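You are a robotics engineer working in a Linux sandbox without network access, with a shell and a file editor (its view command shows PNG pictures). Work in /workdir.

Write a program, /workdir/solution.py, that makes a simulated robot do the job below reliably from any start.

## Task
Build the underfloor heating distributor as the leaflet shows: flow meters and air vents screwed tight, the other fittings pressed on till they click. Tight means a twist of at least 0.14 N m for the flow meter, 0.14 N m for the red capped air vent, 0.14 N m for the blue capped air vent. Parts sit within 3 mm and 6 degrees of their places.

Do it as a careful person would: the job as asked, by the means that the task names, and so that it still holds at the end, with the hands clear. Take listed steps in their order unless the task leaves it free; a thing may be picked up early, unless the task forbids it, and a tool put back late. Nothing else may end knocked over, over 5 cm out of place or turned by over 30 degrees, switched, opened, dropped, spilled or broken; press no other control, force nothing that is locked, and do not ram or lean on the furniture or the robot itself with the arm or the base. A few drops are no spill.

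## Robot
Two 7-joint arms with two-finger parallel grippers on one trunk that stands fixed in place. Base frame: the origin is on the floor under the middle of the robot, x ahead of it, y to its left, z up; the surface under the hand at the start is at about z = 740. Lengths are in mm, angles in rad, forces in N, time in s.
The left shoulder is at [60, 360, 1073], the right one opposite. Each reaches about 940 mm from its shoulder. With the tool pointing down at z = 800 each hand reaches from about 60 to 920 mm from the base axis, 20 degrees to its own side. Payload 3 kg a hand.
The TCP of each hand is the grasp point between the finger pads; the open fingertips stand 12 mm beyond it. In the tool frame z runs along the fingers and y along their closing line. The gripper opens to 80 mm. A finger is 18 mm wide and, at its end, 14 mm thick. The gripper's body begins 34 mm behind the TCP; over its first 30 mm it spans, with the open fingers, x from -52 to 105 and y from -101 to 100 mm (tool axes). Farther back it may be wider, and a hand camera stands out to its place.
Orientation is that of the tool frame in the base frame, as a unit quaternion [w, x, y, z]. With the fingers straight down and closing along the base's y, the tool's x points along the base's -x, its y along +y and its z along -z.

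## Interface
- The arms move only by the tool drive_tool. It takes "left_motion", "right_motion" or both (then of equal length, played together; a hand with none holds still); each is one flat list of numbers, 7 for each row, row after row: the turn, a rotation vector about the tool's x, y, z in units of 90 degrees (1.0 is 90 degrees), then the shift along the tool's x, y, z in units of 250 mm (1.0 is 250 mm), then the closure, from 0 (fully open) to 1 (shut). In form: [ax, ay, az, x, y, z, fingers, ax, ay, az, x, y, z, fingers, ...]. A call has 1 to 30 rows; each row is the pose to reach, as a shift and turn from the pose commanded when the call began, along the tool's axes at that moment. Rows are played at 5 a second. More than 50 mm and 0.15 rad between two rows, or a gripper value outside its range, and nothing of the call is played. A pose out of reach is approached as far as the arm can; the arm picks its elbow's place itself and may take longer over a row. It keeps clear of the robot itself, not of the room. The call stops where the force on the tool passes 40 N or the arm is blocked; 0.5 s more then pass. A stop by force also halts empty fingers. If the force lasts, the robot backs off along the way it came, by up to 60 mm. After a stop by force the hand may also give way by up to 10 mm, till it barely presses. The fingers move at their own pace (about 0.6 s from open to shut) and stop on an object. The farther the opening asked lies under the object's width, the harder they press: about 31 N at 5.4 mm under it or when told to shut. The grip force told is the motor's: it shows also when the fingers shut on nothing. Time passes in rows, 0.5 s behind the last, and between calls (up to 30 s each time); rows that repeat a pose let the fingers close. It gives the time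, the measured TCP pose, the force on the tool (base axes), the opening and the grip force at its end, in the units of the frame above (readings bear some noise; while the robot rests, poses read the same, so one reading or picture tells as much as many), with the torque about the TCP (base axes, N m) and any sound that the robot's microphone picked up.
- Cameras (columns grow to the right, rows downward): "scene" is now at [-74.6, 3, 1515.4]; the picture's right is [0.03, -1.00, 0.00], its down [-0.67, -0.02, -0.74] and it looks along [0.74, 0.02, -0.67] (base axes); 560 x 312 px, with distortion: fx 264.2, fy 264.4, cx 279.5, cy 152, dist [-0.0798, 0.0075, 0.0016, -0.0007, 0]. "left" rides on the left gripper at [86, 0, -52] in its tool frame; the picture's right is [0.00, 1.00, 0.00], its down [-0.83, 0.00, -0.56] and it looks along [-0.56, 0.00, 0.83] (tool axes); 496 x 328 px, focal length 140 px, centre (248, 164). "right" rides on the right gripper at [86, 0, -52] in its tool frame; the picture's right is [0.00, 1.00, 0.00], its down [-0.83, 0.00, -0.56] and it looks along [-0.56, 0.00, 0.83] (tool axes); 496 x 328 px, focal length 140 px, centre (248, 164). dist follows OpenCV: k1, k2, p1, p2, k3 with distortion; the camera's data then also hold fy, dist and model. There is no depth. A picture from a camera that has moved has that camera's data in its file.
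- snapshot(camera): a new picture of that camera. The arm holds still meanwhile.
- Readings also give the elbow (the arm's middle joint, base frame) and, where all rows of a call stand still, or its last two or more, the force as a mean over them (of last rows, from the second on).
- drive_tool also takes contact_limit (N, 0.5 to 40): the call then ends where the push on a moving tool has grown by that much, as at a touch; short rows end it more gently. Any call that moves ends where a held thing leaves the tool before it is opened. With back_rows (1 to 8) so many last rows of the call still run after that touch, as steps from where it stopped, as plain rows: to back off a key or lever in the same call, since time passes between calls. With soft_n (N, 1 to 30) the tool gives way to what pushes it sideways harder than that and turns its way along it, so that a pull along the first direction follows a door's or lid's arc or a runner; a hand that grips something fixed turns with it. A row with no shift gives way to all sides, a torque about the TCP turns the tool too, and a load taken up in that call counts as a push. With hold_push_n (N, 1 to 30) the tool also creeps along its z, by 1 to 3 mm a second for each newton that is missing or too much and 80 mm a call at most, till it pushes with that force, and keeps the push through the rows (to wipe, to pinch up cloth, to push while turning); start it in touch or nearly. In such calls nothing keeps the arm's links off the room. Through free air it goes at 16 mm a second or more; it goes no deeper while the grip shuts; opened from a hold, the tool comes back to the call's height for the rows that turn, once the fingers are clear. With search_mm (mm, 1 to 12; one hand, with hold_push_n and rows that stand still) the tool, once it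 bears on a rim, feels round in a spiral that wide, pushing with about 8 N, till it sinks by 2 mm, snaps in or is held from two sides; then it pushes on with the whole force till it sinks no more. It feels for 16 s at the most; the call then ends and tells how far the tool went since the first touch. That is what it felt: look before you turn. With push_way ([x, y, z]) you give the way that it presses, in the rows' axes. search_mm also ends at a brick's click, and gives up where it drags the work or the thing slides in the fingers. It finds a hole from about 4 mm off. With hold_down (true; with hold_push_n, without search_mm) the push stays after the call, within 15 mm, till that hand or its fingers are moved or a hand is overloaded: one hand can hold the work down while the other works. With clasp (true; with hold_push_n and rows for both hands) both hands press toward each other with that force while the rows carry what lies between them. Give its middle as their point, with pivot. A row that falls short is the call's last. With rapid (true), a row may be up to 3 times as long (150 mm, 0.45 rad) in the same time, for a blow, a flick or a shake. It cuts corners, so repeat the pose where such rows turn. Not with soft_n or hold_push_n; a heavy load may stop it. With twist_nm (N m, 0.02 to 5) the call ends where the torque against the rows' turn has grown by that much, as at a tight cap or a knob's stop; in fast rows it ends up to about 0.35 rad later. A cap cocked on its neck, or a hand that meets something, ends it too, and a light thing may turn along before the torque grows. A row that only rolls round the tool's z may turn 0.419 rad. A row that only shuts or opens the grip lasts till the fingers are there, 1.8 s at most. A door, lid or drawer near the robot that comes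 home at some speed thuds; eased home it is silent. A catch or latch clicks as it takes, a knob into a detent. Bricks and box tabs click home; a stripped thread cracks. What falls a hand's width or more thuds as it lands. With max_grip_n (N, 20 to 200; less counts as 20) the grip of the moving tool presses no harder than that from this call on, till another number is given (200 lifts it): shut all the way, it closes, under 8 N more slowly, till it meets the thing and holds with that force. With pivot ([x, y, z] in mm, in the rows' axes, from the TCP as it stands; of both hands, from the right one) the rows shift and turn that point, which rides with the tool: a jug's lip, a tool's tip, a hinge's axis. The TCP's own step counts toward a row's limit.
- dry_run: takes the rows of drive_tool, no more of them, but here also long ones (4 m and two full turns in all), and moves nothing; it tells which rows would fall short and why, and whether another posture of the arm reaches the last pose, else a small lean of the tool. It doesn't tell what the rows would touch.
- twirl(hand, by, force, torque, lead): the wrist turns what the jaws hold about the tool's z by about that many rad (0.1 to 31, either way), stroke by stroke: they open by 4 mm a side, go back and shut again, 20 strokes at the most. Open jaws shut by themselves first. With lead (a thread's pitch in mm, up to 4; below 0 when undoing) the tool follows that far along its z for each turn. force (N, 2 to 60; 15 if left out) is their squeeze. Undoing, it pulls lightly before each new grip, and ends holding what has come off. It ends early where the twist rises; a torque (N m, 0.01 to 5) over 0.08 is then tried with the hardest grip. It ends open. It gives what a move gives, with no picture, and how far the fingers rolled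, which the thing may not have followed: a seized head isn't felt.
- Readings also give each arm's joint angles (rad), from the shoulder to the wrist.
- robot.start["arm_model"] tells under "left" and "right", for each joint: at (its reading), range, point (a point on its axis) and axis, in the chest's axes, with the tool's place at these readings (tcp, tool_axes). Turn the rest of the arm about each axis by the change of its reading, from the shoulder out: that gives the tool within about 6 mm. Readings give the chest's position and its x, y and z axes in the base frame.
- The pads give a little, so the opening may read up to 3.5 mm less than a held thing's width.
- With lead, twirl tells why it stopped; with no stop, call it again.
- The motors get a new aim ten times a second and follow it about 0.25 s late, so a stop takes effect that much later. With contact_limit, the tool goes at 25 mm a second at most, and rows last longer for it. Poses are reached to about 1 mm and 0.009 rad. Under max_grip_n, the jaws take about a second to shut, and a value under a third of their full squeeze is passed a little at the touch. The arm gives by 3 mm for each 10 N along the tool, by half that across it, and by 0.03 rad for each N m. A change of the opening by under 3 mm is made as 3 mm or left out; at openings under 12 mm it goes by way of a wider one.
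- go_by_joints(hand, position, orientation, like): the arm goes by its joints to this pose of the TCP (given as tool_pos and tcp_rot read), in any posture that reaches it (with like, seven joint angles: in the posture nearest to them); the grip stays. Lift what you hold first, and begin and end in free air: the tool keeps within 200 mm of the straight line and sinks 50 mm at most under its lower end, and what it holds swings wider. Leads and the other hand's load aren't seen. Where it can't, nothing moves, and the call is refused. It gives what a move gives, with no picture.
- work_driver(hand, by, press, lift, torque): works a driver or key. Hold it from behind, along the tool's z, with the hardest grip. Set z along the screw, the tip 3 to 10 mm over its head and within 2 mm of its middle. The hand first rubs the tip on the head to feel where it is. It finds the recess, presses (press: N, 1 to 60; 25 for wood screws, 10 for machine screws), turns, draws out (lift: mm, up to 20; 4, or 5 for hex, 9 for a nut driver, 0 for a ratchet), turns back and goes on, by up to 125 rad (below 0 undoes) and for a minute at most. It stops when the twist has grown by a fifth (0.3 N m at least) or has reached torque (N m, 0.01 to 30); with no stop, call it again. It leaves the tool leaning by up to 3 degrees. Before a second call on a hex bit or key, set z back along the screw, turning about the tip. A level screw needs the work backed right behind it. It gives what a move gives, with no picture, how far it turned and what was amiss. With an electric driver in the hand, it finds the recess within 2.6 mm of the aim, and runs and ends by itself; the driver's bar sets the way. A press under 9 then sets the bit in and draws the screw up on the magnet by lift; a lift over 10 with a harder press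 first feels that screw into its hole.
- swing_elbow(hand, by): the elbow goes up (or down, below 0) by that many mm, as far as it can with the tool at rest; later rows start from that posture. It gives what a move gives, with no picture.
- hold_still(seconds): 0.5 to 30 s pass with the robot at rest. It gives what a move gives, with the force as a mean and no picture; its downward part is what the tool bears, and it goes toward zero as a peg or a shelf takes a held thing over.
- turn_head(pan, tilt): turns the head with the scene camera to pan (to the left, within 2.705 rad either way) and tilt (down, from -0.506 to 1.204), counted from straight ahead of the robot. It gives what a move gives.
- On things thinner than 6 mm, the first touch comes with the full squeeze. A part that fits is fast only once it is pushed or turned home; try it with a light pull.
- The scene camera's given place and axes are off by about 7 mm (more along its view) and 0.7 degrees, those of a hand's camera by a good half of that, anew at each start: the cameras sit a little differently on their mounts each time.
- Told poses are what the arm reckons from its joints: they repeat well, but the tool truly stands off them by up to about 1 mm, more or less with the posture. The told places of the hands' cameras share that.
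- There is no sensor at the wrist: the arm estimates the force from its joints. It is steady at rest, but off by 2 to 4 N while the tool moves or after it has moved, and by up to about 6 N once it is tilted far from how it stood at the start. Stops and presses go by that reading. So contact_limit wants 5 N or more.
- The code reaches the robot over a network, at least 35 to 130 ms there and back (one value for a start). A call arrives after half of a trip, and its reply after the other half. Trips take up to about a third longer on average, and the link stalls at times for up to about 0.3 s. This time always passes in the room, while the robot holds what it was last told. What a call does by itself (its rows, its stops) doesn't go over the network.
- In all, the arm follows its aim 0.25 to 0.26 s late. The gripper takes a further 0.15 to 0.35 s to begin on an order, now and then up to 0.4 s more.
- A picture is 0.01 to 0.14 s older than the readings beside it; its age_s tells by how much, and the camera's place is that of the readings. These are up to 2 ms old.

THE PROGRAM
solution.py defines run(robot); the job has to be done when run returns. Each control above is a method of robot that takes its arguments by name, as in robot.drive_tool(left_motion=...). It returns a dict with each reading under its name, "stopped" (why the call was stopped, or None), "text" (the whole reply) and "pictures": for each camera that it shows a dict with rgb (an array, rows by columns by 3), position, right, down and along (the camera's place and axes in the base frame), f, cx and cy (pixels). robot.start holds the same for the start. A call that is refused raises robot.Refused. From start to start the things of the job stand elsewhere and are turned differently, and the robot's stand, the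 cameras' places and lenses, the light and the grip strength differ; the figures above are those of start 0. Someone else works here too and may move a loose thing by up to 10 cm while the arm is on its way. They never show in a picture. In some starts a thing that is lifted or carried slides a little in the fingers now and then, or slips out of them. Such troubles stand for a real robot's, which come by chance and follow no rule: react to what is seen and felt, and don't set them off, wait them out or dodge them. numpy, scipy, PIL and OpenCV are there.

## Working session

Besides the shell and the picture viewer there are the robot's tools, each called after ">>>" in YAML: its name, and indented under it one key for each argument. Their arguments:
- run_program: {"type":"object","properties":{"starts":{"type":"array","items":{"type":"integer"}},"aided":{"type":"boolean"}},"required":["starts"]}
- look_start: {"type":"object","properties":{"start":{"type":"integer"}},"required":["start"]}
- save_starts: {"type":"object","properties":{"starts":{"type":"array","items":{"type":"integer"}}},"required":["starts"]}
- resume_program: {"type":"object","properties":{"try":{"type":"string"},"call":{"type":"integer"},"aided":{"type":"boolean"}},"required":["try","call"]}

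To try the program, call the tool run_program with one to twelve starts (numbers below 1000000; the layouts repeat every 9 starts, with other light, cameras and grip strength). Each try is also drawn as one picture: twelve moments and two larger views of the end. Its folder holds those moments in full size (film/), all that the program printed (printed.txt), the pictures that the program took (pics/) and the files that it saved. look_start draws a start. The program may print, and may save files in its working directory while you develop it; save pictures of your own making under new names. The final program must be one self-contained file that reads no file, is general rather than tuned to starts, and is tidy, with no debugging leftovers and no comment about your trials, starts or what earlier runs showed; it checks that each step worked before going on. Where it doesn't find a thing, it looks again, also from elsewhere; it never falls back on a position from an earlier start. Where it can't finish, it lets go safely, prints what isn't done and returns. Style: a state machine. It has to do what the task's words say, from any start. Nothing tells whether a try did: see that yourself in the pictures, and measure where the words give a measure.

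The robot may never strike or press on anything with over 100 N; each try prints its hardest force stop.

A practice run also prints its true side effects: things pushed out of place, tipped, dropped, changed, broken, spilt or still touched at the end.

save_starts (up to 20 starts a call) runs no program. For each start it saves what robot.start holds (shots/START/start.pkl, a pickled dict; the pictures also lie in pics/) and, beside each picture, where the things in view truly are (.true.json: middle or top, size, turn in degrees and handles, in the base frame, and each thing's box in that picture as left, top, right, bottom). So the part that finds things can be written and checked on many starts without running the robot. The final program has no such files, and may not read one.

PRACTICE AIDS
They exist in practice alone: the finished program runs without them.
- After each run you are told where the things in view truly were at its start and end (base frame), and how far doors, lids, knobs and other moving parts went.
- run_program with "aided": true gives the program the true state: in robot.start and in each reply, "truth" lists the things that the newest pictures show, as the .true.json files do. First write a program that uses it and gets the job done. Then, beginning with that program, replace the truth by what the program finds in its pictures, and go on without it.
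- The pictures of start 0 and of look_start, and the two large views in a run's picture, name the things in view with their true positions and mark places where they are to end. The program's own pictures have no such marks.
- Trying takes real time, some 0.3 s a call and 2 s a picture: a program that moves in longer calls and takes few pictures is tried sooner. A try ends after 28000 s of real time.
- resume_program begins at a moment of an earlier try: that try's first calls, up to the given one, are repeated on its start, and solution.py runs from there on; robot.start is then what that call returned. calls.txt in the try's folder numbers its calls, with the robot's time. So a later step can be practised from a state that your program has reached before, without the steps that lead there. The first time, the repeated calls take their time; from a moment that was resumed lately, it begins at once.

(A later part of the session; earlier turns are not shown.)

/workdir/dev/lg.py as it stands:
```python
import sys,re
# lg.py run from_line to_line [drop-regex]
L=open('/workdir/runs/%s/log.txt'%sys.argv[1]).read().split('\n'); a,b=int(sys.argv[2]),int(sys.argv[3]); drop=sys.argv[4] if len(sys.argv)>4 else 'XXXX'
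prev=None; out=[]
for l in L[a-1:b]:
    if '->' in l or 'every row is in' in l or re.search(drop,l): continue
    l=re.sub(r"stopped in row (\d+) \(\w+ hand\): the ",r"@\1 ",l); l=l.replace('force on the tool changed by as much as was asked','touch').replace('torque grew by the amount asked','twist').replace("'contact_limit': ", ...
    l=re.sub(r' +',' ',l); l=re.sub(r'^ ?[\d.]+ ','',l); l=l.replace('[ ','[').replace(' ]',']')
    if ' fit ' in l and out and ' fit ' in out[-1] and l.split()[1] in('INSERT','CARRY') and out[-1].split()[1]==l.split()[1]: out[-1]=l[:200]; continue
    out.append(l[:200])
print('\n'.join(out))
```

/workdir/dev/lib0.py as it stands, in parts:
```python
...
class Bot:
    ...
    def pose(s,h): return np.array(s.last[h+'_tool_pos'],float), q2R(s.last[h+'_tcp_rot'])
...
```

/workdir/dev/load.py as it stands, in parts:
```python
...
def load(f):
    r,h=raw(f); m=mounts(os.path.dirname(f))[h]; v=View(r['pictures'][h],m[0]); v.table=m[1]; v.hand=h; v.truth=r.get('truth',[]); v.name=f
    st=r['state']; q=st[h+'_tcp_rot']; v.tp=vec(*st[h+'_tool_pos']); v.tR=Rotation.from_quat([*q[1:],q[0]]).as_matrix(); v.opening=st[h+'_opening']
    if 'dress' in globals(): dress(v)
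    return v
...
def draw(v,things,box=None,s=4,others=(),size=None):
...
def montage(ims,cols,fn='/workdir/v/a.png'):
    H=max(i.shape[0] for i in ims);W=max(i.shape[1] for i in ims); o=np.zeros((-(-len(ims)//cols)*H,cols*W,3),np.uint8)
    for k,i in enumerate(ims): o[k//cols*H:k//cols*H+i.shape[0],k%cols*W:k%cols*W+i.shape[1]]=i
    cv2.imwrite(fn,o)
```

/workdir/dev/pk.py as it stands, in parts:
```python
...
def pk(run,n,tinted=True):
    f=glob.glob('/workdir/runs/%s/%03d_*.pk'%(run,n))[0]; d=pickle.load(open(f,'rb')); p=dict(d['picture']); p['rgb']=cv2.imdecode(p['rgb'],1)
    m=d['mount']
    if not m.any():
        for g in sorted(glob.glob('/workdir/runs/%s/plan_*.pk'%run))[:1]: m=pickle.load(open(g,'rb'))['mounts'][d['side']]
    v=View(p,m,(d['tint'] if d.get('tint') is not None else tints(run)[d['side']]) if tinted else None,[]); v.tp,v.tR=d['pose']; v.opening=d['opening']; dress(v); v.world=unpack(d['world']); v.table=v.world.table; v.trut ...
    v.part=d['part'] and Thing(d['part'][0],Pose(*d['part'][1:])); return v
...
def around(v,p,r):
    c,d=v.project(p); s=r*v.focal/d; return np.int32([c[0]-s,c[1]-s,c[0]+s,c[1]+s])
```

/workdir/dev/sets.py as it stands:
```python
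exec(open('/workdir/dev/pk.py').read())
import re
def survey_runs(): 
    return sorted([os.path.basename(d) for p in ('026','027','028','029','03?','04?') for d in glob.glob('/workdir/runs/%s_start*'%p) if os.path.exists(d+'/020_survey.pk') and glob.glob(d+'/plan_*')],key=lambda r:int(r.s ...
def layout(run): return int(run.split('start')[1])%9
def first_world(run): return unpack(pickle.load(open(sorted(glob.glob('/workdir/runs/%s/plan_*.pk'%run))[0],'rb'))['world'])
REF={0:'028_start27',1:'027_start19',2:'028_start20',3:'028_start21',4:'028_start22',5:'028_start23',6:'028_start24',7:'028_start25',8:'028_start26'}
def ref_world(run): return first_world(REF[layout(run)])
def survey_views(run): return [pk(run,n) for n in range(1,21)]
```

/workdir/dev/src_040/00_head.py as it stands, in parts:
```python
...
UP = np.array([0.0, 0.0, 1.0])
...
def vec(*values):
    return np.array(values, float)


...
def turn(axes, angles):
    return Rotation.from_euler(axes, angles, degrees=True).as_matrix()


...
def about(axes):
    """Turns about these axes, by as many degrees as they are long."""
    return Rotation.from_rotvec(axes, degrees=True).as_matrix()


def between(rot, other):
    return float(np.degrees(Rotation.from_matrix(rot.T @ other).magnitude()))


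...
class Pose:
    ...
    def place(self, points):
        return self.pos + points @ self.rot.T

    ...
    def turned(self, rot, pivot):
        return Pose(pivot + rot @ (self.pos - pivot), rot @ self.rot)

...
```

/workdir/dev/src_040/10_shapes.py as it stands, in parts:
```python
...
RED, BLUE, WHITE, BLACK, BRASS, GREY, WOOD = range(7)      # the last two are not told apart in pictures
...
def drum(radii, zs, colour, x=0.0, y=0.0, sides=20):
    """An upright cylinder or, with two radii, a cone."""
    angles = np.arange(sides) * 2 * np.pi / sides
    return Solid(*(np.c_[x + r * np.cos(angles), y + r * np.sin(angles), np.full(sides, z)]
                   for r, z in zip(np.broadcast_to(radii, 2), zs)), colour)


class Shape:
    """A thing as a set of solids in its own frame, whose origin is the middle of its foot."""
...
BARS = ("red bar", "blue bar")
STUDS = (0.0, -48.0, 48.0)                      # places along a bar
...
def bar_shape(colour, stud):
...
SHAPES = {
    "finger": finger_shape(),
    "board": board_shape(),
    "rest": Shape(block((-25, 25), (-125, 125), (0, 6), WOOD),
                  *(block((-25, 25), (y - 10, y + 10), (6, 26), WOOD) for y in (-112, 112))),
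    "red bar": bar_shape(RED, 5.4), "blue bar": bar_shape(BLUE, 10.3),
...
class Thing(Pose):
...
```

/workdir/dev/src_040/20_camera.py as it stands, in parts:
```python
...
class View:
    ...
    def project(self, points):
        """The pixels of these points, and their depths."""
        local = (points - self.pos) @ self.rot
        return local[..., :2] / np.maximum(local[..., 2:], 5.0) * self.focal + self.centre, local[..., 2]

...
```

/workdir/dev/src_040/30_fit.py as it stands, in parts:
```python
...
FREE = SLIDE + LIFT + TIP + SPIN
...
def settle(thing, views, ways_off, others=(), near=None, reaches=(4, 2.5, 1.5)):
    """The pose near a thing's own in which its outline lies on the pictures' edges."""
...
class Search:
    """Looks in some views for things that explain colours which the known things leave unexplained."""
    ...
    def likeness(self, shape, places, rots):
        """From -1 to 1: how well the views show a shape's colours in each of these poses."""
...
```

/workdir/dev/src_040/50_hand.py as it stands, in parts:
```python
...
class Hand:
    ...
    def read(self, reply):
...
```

```bash
cd /workdir/dev; for s in 58 63 64; do echo "=== $s"; n=$(grep -n DROP ../runs/039_start$s/log.txt | tail -1 | cut -d: -f1); python3 lg.py 039_start$s $n 2000 'dry_run|FIND.* fit ' | grep -E "MOVE.* bar|TROUBLE|hold|left the|out of reach|force|(LAY|CARRY) (look|fit)" | cut -c1-185 | head -24; done; sed -n '/^def draw/,/^def /p;/^def montage/,/^def /p' load.py
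```

```text
=== 58
c102 CARRY TROUBLE
c111 PLAN MOVE right blue bar [825.8 -312.2 762.9] tilt 90.0 yaw 80.4 pick [816. -286.4 767.3][-9.8 5. 2.2] place [477.8 -151.3 763.5][15. 5. 0.] ASIDE score 14.2 joints [0.239, 0.766, 
c127 PICK hold [-0.1 -0. 34.4] planned [0. 0. 35.5]
c132 LAY look 47 valve actuator [545.0, -266.0] z740.0 tilt 0 yaw -105.0
c132 LAY fit actuator [543.4 -265.7 740.1] tilt 0.0 yaw 120.1 moved [0.4 0.3 0.] n 105 share 0.91 1
c138 PICK hold [0.1 -0. 40.4] planned [0. 0. 40.5]
c143 LAY look 50 valve actuator [585.0, -445.0] z740.0 tilt 0 yaw -79.0
c143 LAY fit actuator [583.4 -445. 740.1] tilt 0.0 yaw -135.1 moved [0.5 0.3 0.] n 105 share 1.00 1
c144 PLAN MOVE right blue bar [825.3 -311.5 762.9] tilt 90.0 yaw 80.5 pick [815.4 -285.7 767.3][-9.7 5. 2.2] place [527.4 -152.5 763.5][165. 5. 0.] ASIDE score 13.3 joints [-0.428, 0.39
c152 PICK hold [-8.8 -24. 4.4] planned [-13.7 -24. 4.7]
c175 PLAN MOVE right blue bar [519.3 -124.8 760.2] tilt 90.0 yaw 75.0 pick [465. -135.1 763.2][-15.1 30. 0.1] place [505.5 -146.7 807.8][-15. -60. -0.] ASIDE score 3.1 joints [-0.084, 0
c183 PICK hold [-37.6 24. 25.3] planned [-41.6 24. 27.5]
c185 LAY look 60 blue banded ma [503.0, -145.0] z826.0 tilt 179 yaw 75.0
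c185 LAY fit blue bar [533.9 -129.6 853.1] tilt 46.0 yaw 165.4 moved [-6.1 1.9 1.9] n 371 share 0.15 1
c185 LAY fit blue bar [528.1 -128.2 846.8] tilt 33.0 yaw 165.1 moved [-5.4 1.5 1.7] n 400 share 0.15 1
c185 LAY fit blue bar [523. -126.8 841.6] tilt 23.6 yaw 165.3 moved [-2.9 0.9 1.1] n 401 share 0.14 1
c185 LAY fit blue bar [511.7 -123.9 837.8] tilt 3.9 yaw 164.5 moved [-5.8 1.5 0.1] n 345 share 0.22 1
c185 LAY fit blue bar [509. -123.1 837.3] tilt 0.3 yaw 164.8 moved [0.1 -0. 0.5] n 356 share 0.24 1
c185 LAY fit blue bar [506.2 -122.4 837.4] tilt 5.3 yaw 165.0 moved [6.1 -1.7 -0.3] n 354 share 0.21 1
c185 LAY fit blue bar [494.6 -119.1 840.9] tilt 24.1 yaw 164.6 moved [2.8 -0.6 0.4] n 443 share 0.09 1
c185 LAY fit blue bar [489.6 -117.8 843.3] tilt 33.4 yaw 164.7 moved [5.4 -1.4 -1.8] n 450 share 0.10 1
c185 LAY fit blue bar [483.8 -116.7 851.2] tilt 45.4 yaw 165.5 moved [6.1 -2. 0.] n 437 share 0.14 1
c185 LAY fit blue bar [508.4 -122.9 837.1] tilt 1.6 yaw 164.8 moved [-0.6 0.2 -0.2] n 356 share 0.28 1
c185 LAY TROUBLE
=== 63
c91 CARRY TROUBLE
c109 PLAN MOVE right blue bar [854.2 -316.6 776.2] tilt 133.8 yaw 167.0 pick [868.9 -295.3 789.9][-12.6 23.8 -0.3] place [531.4 -144.3 763.1][0. -20. -0.] ASIDE score 15.5 joints [-0.05
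c117 PICK hold [11.1 -24. 8.1] planned [14.4 -24. 8.8]
c128 PLAN MOVE right blue bar [491.2 -168.4 760.1] tilt 90.0 yaw 88.0 pick [537. -146. 763.7][-2. -0. 0.3] place [535.5 -152.9 763.3][-15. -0. 0.] ASIDE score 14.8 joints [-0.175, 0.361
c139 PLAN MOVE right blue bar [491.1 -168. 760.1] tilt 90.0 yaw 87.7 pick [479.1 -143.5 763.7][-2.3 -0. 0.3] place [479.2 -180.7 763.3][15. -0. 0.] ASIDE score 14.1 joints [-0.281, 0.44
c147 PICK hold [-8.7 -24. 3.7] planned [-13. -24. 3.5]
c150 LAY drive r 2 [483.1 -179.7 766.6] [15.3 0.4 0.1] o 76.4 F [1.8, 1.0, 1.1] Tz 0.02 ['@1 force on the tool passed its limit at 40 N (the readings are from after the stop)']
c159 PLAN MOVE left blue bar [500.1 -200.3 760.] tilt 90.0 yaw 104.8 pick [537.4 -165.6 763.6][-165.2 -0. -0.2] place [499.6 -175.2 802.8][-165. -90. 0.] ASIDE score 4.3 joints [0.119, 
c173 PLAN MOVE left blue bar [500. -200.3 759.9] tilt 90.0 yaw 104.9 pick [537.3 -165.6 763.5][-165.1 0. -0.1] place [499.6 -175.2 802.8][-165. -90. 0.] ASIDE score 4.3 joints [0.129, -
c187 PLAN MOVE left blue bar [499.8 -200.4 760.1] tilt 90.0 yaw 104.9 pick [537.1 -165.7 763.7][-165.1 -0. -0.3] place [499.6 -175.2 802.8][-165. -90. 0.] ASIDE score 4.3 joints [0.201,
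c201 PLAN MOVE left blue bar [499.8 -200.4 759.9] tilt 90.0 yaw 104.9 pick [537.1 -165.6 763.5][-165.1 0. -0.1] place [499.6 -175.2 802.8][-165. -90. 0.] ASIDE score 4.3 joints [0.192, 
c210 PICK hold [-41.4 24. 4.2] planned [-45. 24. 3.5]
c212 LAY look 76 blue banded ma [503.0, -175.0] z814.0 tilt 180 yaw -75.0
c212 LAY fit blue bar [483. -204. 832.6] tilt 45.6 yaw 14.5 moved [3. 0.9 -5.] n 296 share 0.08 1
c212 LAY fit blue bar [488.9 -202.5 829.5] tilt 34.0 yaw 14.7 moved [2.7 0.7 -2.4] n 309 share 0.10 1
c212 LAY fit blue bar [495.3 -200.8 826.7] tilt 23.1 yaw 14.4 moved [1.7 0.6 -1.] n 306 share 0.09 1
c212 LAY fit blue bar [503.9 -198.5 824.3] tilt 9.5 yaw 13.4 moved [2.3 0.7 -0.9] n 326 share 0.16 1
c212 LAY fit blue bar [507.1 -197.8 824.3] tilt 4.6 yaw 14.1 moved [-2.8 -0.8 -0.1] n 334 share 0.13 1
c212 LAY fit blue bar [516.9 -195.1 821.9] tilt 11.8 yaw 15.1 moved [-1.4 -0.3 -3.5] n 402 share 0.13 1
c212 LAY fit blue bar [523.9 -193.5 832.6] tilt 25.2 yaw 14.4 moved [-2.3 -0.8 4.4] n 330 share 0.11 1
c212 LAY fit blue bar [530.2 -192.5 834.2] tilt 34.4 yaw 13.0 moved [-3.1 -1.8 1.5] n 342 share 0.14 1
c212 LAY fit blue bar [535.2 -190.5 843.6] tilt 49.2 yaw 14.5 moved [-4.3 -1.4 5.] n 417 share 0.13 1
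c212 LAY fit blue bar [502.9 -198.7 823.6] tilt 11.3 yaw 13.0 moved [-1. -0.2 -0.6] n 326 share 0.18 1
c212 LAY TROUBLE
=== 64
c103 CARRY TROUBLE
c114 PLAN go_by_joints time: 229.1 | left_tool_pos: [471.4, 243.0, 1086.2] | left_tcp_rot: [0.001, -0.002, 1.0, 0.001] | left_wrist_force: [-0.4, 0.0, -0.1] | left_ft_torque: [0.09, 0.0
c117 PLAN go_by_joints time: 235.8 | left_tool_pos: [450.6, 480.6, 949.2] | left_tcp_rot: [0.0, 0.005, 1.0, 0.0] | left_wrist_force: [0.1, -0.5, 0.5] | left_ft_torque: [0.28, -0.04, -0.
c124 PLAN MOVE right blue bar [808.9 -335.3 757.9] tilt 0.0 yaw 6.2 pick [806.1 -309.8 775.3][96.2 -10. 0.] place [709.7 0.5 797.3][90. -10. 0.] slot score 5.5 joints [0.342, 0.73, -0.1
c137 PLAN MOVE right blue bar [808.9 -335.3 757.9] tilt 0.0 yaw 6.2 pick [806.1 -309.8 775.3][96.2 -10. 0.] place [709.7 0.5 797.3][90. -10. 0.] slot score 5.5 joints [0.216, 0.688, -0.
c146 PICK hold [23. 0. 22.3] planned [22.2 -0. 21.6]
c148 CARRY look 55 blue banded ma [710.0, -2.0] z853.0 tilt 179 yaw -90.0
c148 CARRY fit blue bar [709.4 -23.5 871.5] tilt 3.7 yaw -0.2 moved [0. 0. 0.] n 205 share 0.34 1
c148 CARRY TROUBLE
c156 PLAN MOVE right blue bar [809.8 -334.7 757.9] tilt 0.0 yaw 6.2 pick [807. -309.3 775.3][96.2 -10. 0.] place [709.7 0.5 797.3][90. -10. 0.] slot score 5.5 joints [-0.03, 0.949, 0.18
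c164 PICK TROUBLE
c172 PLAN MOVE right blue bar [805.9 -334.5 757.9] tilt 0.0 yaw 6.1 pick [803.3 -310.2 775.3][-83.9 -10. -0.] place [709.7 -0.8 797.3][-90. -10. 0.] slot score 4.2 joints [0.29, 0.728, 
c181 PICK hold [-26.8 -0. 14.6] planned [-27.1 -0. 12.9]
c183 CARRY look 68 blue banded ma [708.0, -2.0] z854.0 tilt 179 yaw -90.0
c183 CARRY fit blue bar [708.3 -32.5 870.5] tilt 2.5 yaw 0.7 moved [0.2 0.5 0.2] n 162 share 0.31 1
c183 CARRY TROUBLE
c190 PLAN MOVE right blue bar [807. -334.6 757.9] tilt 0.0 yaw 6.2 pick [804.4 -310.3 775.3][-83.8 -10. 0.] place [709.7 -0.8 797.3][-90. -10. 0.] slot score 4.2 joints [0.117, 0.932, -
c199 PICK hold [-27.3 -0. 12.8] planned [-27.1 0. 12.9]
c201 CARRY look 74 blue banded ma [710.0, -4.0] z854.0 tilt 179 yaw -90.0
c201 CARRY fit blue bar [709.9 -34.1 870.9] tilt 2.1 yaw 0.6 moved [0. 0.1 0.1] n 163 share 0.29 1
c201 CARRY TROUBLE
c209 PLAN MOVE right blue bar [806.7 -334. 757.9] tilt 0.0 yaw 6.3 pick [804. -309.8 775.3][-83.7 -10. -0.] place [709.7 -0.8 797.3][-90. -10. 0.] slot score 4.2 joints [0.119, 0.934, -
c218 PICK hold [-26.7 -0. 12.7] planned [-27.1 -0. 12.9]
c220 CARRY look 80 blue banded ma [708.0, -3.0] z853.0 tilt 179 yaw -90.0
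def draw(v,things,box=None,s=4,others=(),size=None):
    im=np.ascontiguousarray(v.rgb[...,::-1]); im=(255*(im/255.)**.8).astype(np.uint8)
    if box is None:
        c=np.vstack([v.project(t.place(t.shape.corners))[0] for t in things]); box=np.r_[np.maximum(c.min(0)-8,0),np.minimum(c.max(0)+8,[495,327])].astype(int)
    x0,y0,x1,y1=box
    if size: s=size/max(x1-x0,y1-y0,1)
    M=np.float32([[-s,0,s*x1],[0,-s,s*y1]]); out=cv2.warpAffine(im,M,(size,size) if size else (int(s*(x1-x0)),int(s*(y1-y0))),flags=cv2.INTER_CUBIC)
    for t in things:
        P,px,w,i,o=outline(t,v,[u for u in others if u is not t and not (u.name==t.name and apart(u.pos,t.pos)<12)])
        if not len(P): continue
        d=edge_offsets(v,px,w,i,o,2.5)
        for p,n,e in zip(px,w,d):
            cv2.circle(out,tuple(np.int32(M@np.r_[p,1])),1,(0,255,0) if np.isfinite(e) else (255,0,255),-1)
            if np.isfinite(e): cv2.line(out,tuple(np.int32(M@np.r_[p,1])),tuple(np.int32(M@np.r_[p+e*n,1])),(0,255,255))
    return out
def montage(ims,cols,fn='/workdir/v/a.png'):
def montage(ims,cols,fn='/workdir/v/a.png'):
    H=max(i.shape[0] for i in ims);W=max(i.shape[1] for i in ims); o=np.zeros((-(-len(ims)//cols)*H,cols*W,3),np.uint8)
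    for k,i in enumerate(ims): o[k//cols*H:k//cols*H+i.shape[0],k%cols*W:k%cols*W+i.shape[1]]=i
    cv2.imwrite(fn,o)
```

```bash
cd /workdir/dev; cat > barset.py <<'E'
exec(open('sets.py').read())
def groups(pats=('039',)):
    out=[]
    for d in sorted(sum((glob.glob('/workdir/runs/%s_start*'%p) for p in pats),[])):
        run=os.path.basename(d); fs=sorted(glob.glob(d+'/[0-9][0-9][0-9]_*.pk')); prev=False; seen=set()
        for k,f in enumerate(fs):
            isf=f.endswith('find.pk')
            if isf and not prev:
                n=int(os.path.basename(f)[:3]); dd=pickle.load(open(f,'rb')); miss=[m[0] for m in dd['world']['missing']]
                for name in miss:
                    if name in BARS:
                        tr=[t for g in fs[k:k+6] for t in pickle.load(open(g,'rb'))['truth'] if t['name'].startswith(name.split()[0]+' band')]
                        key=tr and (name,round(tr[0]['centre'][0]/60),round(tr[0]['centre'][1]/400),round(tr[0]['tilt']/20))
                        if tr and key not in seen: seen.add(key); out.append((run,n,name,tr[0]))
            prev=isf
    return out
def true_poses(name,t):
    sh=SHAPES[name]; out=[]
    for s in ((1,-1) if 5<t['tilt']<175 else (1,)):
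        for flip in (0,180):
            rot=turn('ZY',[t['yaw']+90+flip,s*t['tilt']]); out.append(Thing(name,Pose(vec(*t['centre'])-rot@sh.middle,rot)))
    return out
if __name__=='__main__':
    for run,n,name,t in groups():
        vs=[pk(run,n+k) for k in range(3)]; w=vs[0].world
        fits=[settle(p,vs,FREE,w.things,reaches=(4,3,2.5,2,1.5)) for p in true_poses(name,t)]; b=max(fits,key=lambda f:f.share); ax=b.pose.place(16*UP)
        alt=[settle(Thing(name,b.pose.turned(about(a*b.pose.rot[:,1]),ax)),vs,FREE,w.things,reaches=(6,4,3,2.5,2,1.5)) for a in (90,180,270)]
        S=Search(vs,w.things); lk=lambda f:float(S.likeness(f.pose.shape,f.pose.pos[None],f.pose.rot[None])[0])
        print(run[-7:],n,name[:4],t['centre'],t['tilt'],t['yaw'],'| %.2f n%d lk%.2f'%(b.share,b.points,lk(b)),'| alt',['%.2f n%d lk%.2f d%d'%(f.share,f.points,lk(f),between(f.pose.rot,b.pose.rot)) for f in alt],flush=True)
E
python3 barset.py
```

```text
start56 35 blue [865.0, -305.0, 760.0] 90 -91.0 | 0.64 n673 lk0.19 | alt ['0.35 n598 lk-0.13 d96', '0.43 n1256 lk0.06 d177', '0.22 n1266 lk-0.21 d82']
start56 46 blue [503.0, -115.0, 760.0] 90 -75.0 | 0.82 n832 lk0.25 | alt ['0.45 n413 lk-0.01 d93', '0.53 n1098 lk0.08 d178', '0.24 n1283 lk-0.20 d84']
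start56 53 blue [499.0, -115.0, 770.0] 0 -75.0 | 0.76 n1182 lk0.03 | alt ['0.24 n810 lk-0.26 d90', '0.58 n417 lk0.01 d175', '0.19 n1086 lk-0.35 d91']
start56 69 red  [866.0, 288.0, 760.0] 90 -98.0 | 0.80 n1176 lk0.40 | alt ['0.31 n1212 lk0.01 d94', '0.73 n554 lk0.36 d179', '0.45 n514 lk-0.15 d86']
start56 75 red  [511.0, -83.0, 760.0] 90 -75.0 | 0.80 n1018 lk0.50 | alt ['0.26 n1189 lk0.08 d92', '0.68 n694 lk0.51 d177', '0.49 n430 lk0.04 d89']
start56 88 red  [501.0, -84.0, 770.0] 0 -75.0 | 0.83 n1120 lk0.35 | alt ['0.30 n715 lk-0.09 d90', '0.65 n437 lk0.14 d176', '0.29 n1041 lk-0.14 d90']
start57 37 blue [870.0, -196.0, 760.0] 90 -90.0 | 0.51 n641 lk0.11 | alt ['0.33 n584 lk-0.20 d94', '0.40 n1275 lk0.02 d176', '0.20 n1282 lk-0.21 d84']
start58 37 blue [851.0, -291.0, 764.0] 89 -100.0 | 0.65 n642 lk0.40 | alt ['0.29 n541 lk-0.18 d90', '0.64 n1186 lk0.36 d176', '0.20 n1234 lk-0.14 d80']
start58 54 blue [495.0, -142.0, 760.0] 90 75.0 | 0.77 n848 lk0.44 | alt ['0.21 n1308 lk-0.16 d82', '0.56 n1169 lk0.50 d177', '0.39 n458 lk-0.03 d91']
start58 69 blue [504.0, -145.0, 770.0] 180 75.0 | 0.60 n459 lk0.11 | alt ['0.25 n842 lk-0.30 d95', '0.41 n1301 lk0.10 d177', '0.20 n1216 lk-0.30 d90']
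start59 31 blue [869.0, -299.0, 760.0] 90 -99.0 | 0.64 n610 lk0.31 | alt ['0.39 n477 lk-0.06 d96', '0.64 n1018 lk0.33 d172', '0.21 n1077 lk-0.10 d80']
start59 49 blue [512.0, -177.0, 760.0] 90 -105.0 | 0.76 n1123 lk0.52 | alt ['0.18 n1216 lk-0.18 d95', '0.67 n804 lk0.47 d178', '0.44 n376 lk-0.12 d90']
start59 56 blue [504.0, -174.0, 770.0] 0 -90.0 | 0.75 n1108 lk0.10 | alt ['0.22 n744 lk-0.24 d86', '0.53 n375 lk-0.06 d177', '0.17 n966 lk-0.33 d97']
start59 69 red  [850.0, 160.0, 762.0] 96 -70.0 | 0.62 n612 lk0.26 | alt ['0.34 n453 lk-0.11 d90', '0.36 n1047 lk0.11 d177', '0.22 n1138 lk-0.09 d86']
start60 31 blue [872.0, -299.0, 760.0] 90 -92.0 | 0.65 n665 lk0.28 | alt ['0.36 n504 lk-0.20 d88', '0.63 n1242 lk0.26 d174', '0.20 n1234 lk-0.24 d82']
start60 42 blue [861.0, -307.0, 770.0] 0 -78.0 | 0.50 n1259 lk0.04 | alt ['0.28 n606 lk-0.12 d91', '0.47 n650 lk-0.17 d174', '0.18 n1275 lk-0.30 d97']
start60 48 blue [501.0, -175.0, 770.0] 0 -90.0 | 0.46 n1166 lk-0.04 | alt ['0.16 n757 lk-0.25 d90', '0.49 n367 lk-0.05 d176', '0.15 n1008 lk-0.36 d94']
start60 63 red  [930.0, 257.0, 778.0] 0 -90.0 | 0.73 n1113 lk0.26 | alt ['0.46 n491 lk-0.07 d86', '0.57 n675 lk0.15 d162', '0.32 n1180 lk-0.04 d91']
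start60 75 red  [501.0, 126.0, 770.0] 0 -105.0 | 0.85 n1082 lk0.17 | alt ['0.26 n701 lk-0.09 d85', '0.66 n355 lk0.07 d178', '0.25 n998 lk-0.20 d94']
start61 34 blue [872.0, -293.0, 760.0] 90 -90.0 | 0.45 n616 lk0.08 | alt ['0.28 n578 lk-0.21 d92', '0.36 n1282 lk0.03 d176', '0.17 n1264 lk-0.22 d85']
start62 34 blue [807.0, -165.0, 832.0] 124 -89.0 | 0.08 n866 lk-0.37 | alt ['0.09 n1141 lk-0.34 d94', '0.04 n839 lk-0.39 d178', '0.08 n346 lk-0.28 d90']
start63 34 blue [852.0, -289.0, 767.0] 133 -103.0 | 0.69 n879 lk0.39 | alt ['0.18 n1073 lk-0.05 d87', '0.60 n853 lk0.45 d177', '0.49 n243 lk0.01 d89']
start63 44 blue [512.0, -146.0, 760.0] 90 -92.0 | 0.68 n1073 lk0.39 | alt ['0.18 n1178 lk-0.21 d97', '0.63 n778 lk0.44 d177', '0.32 n376 lk-0.09 d90']
start64 39 blue [810.0, -312.0, 771.0] 180 -84.0 | 0.62 n526 lk0.18 | alt ['0.21 n1040 lk-0.20 d81', '0.44 n1186 lk0.27 d175', '0.26 n543 lk-0.05 d87']
start64 61 blue [807.0, -311.0, 771.0] 180 -84.0 | 0.72 n469 lk0.12 | alt ['0.19 n1091 lk-0.35 d84', '0.44 n1203 lk0.23 d174', '0.23 n603 lk-0.15 d87']
```

```bash
cd /workdir/dev; cat > t53.py <<'E'
__name__='x'; exec(open('barset.py').read())
ims=[]
for run,n,name,t in groups():
    if (run[-2:],n) in (('58',37),('59',31),('60',48),('63',44),('64',39),('62',34),('56',69),('61',34)):
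        v=pk(run,n+1); b=true_poses(name,t)[0]; c=v.project(vec(*t['centre']))[0]
        ims.append(draw(v,[],np.int32([c[0]-160,c[1]-50,c[0]+160,c[1]+50]),s=2.4))
montage(ims,2)
E
python3 t53.py
```

```text
(no output)
```

View /workdir/v/a.png

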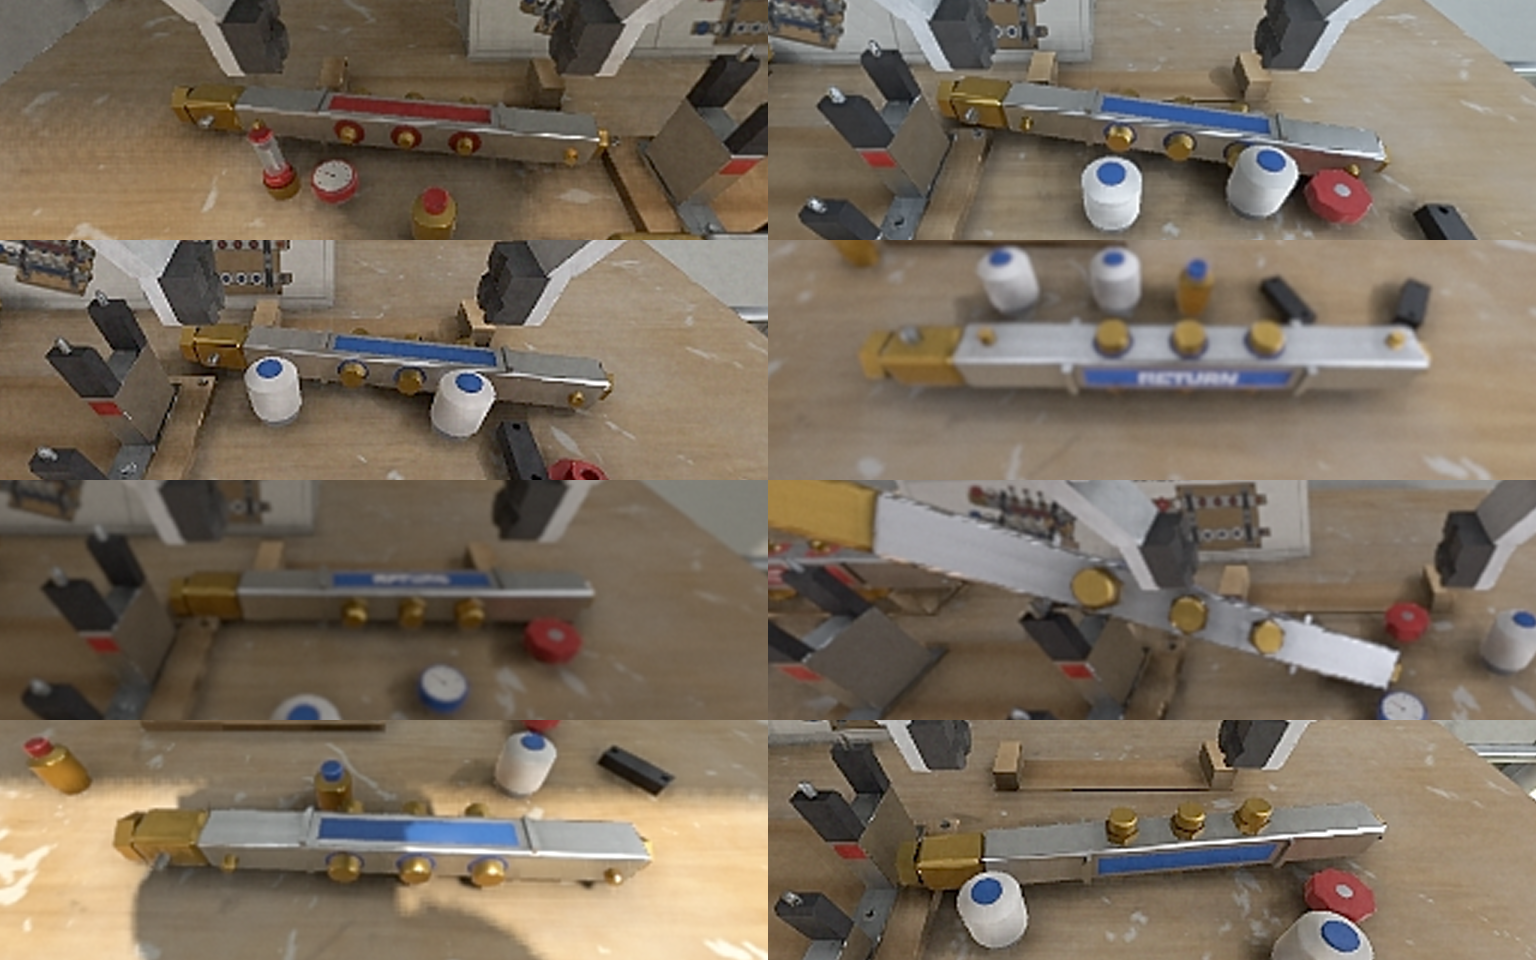

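```bash
cd /workdir/dev; cat > t54.py <<'E'
__name__='x'; exec(open('barset.py').read())
def model(colour,stud,nut,cap,split):
    base=[s for s in bar_shape(colour,stud).solids if not (s.colour==GREY and s.corners[:,2].min()<-10)]
    return Shape(*base,*(drum(nut,(split,0),BRASS,y=y) for y in STUDS),*(drum(cap,(-18,split),BRASS,y=y) for y in STUDS))
run='039_start64'; ns=[39,40,41,61,62,63]
fs=sorted(glob.glob('/workdir/runs/%s/[0-9][0-9][0-9]_pick.pk'%run)); print([os.path.basename(f)[:3] for f in fs][10:20])
t=[g for g in groups() if g[0]==run][0][3]; vs=[pk(run,n) for n in (39,40,41)]
for nut,cap,split in [(11,9.5,-8),(9.5,9.5,-8),(10,10.5,-8),(10.5,9,-10)]:
    SHAPES['blue bar']=model(BLUE,10.3,nut,cap,split)
    f=max((settle(p,vs,FREE,vs[0].world.things,reaches=(4,3,2.5,2,1.5)) for p in true_poses('blue bar',t)),key=lambda f:f.share); print(nut,cap,split,T_(f.pose),f.points,f.share)
SHAPES['blue bar']=model(BLUE,10.3,9.5,9.5,-8); b=Thing('blue bar',f.pose); ims=[]
for n in (39,40,50,51,52,53):
    v=pk(run,n); ims.append(draw(v,[b],around(v,b.place(vec(0,0,-5)),45),size=480))
montage(ims,3)
E
python3 t54.py
```

```text
['053', '054', '059', '060', '066', '067', '072', '073', '078', '079']
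11 9.5 -8 blue bar [ 812.1 -335.3  781.3] tilt 178.4 yaw -173.9 797 0.7089084065244667
9.5 9.5 -8 blue bar [ 812.3 -335.2  780.8] tilt 178.2 yaw -173.9 717 0.6582984658298466
10 10.5 -8 blue bar [ 811.8 -335.4  780.1] tilt 179.2 yaw -173.9 888 0.7173423423423423
10.5 9 -10 blue bar [ 812.1 -335.2  781.3] tilt 178.2 yaw -173.9 804 0.7014925373134329
```

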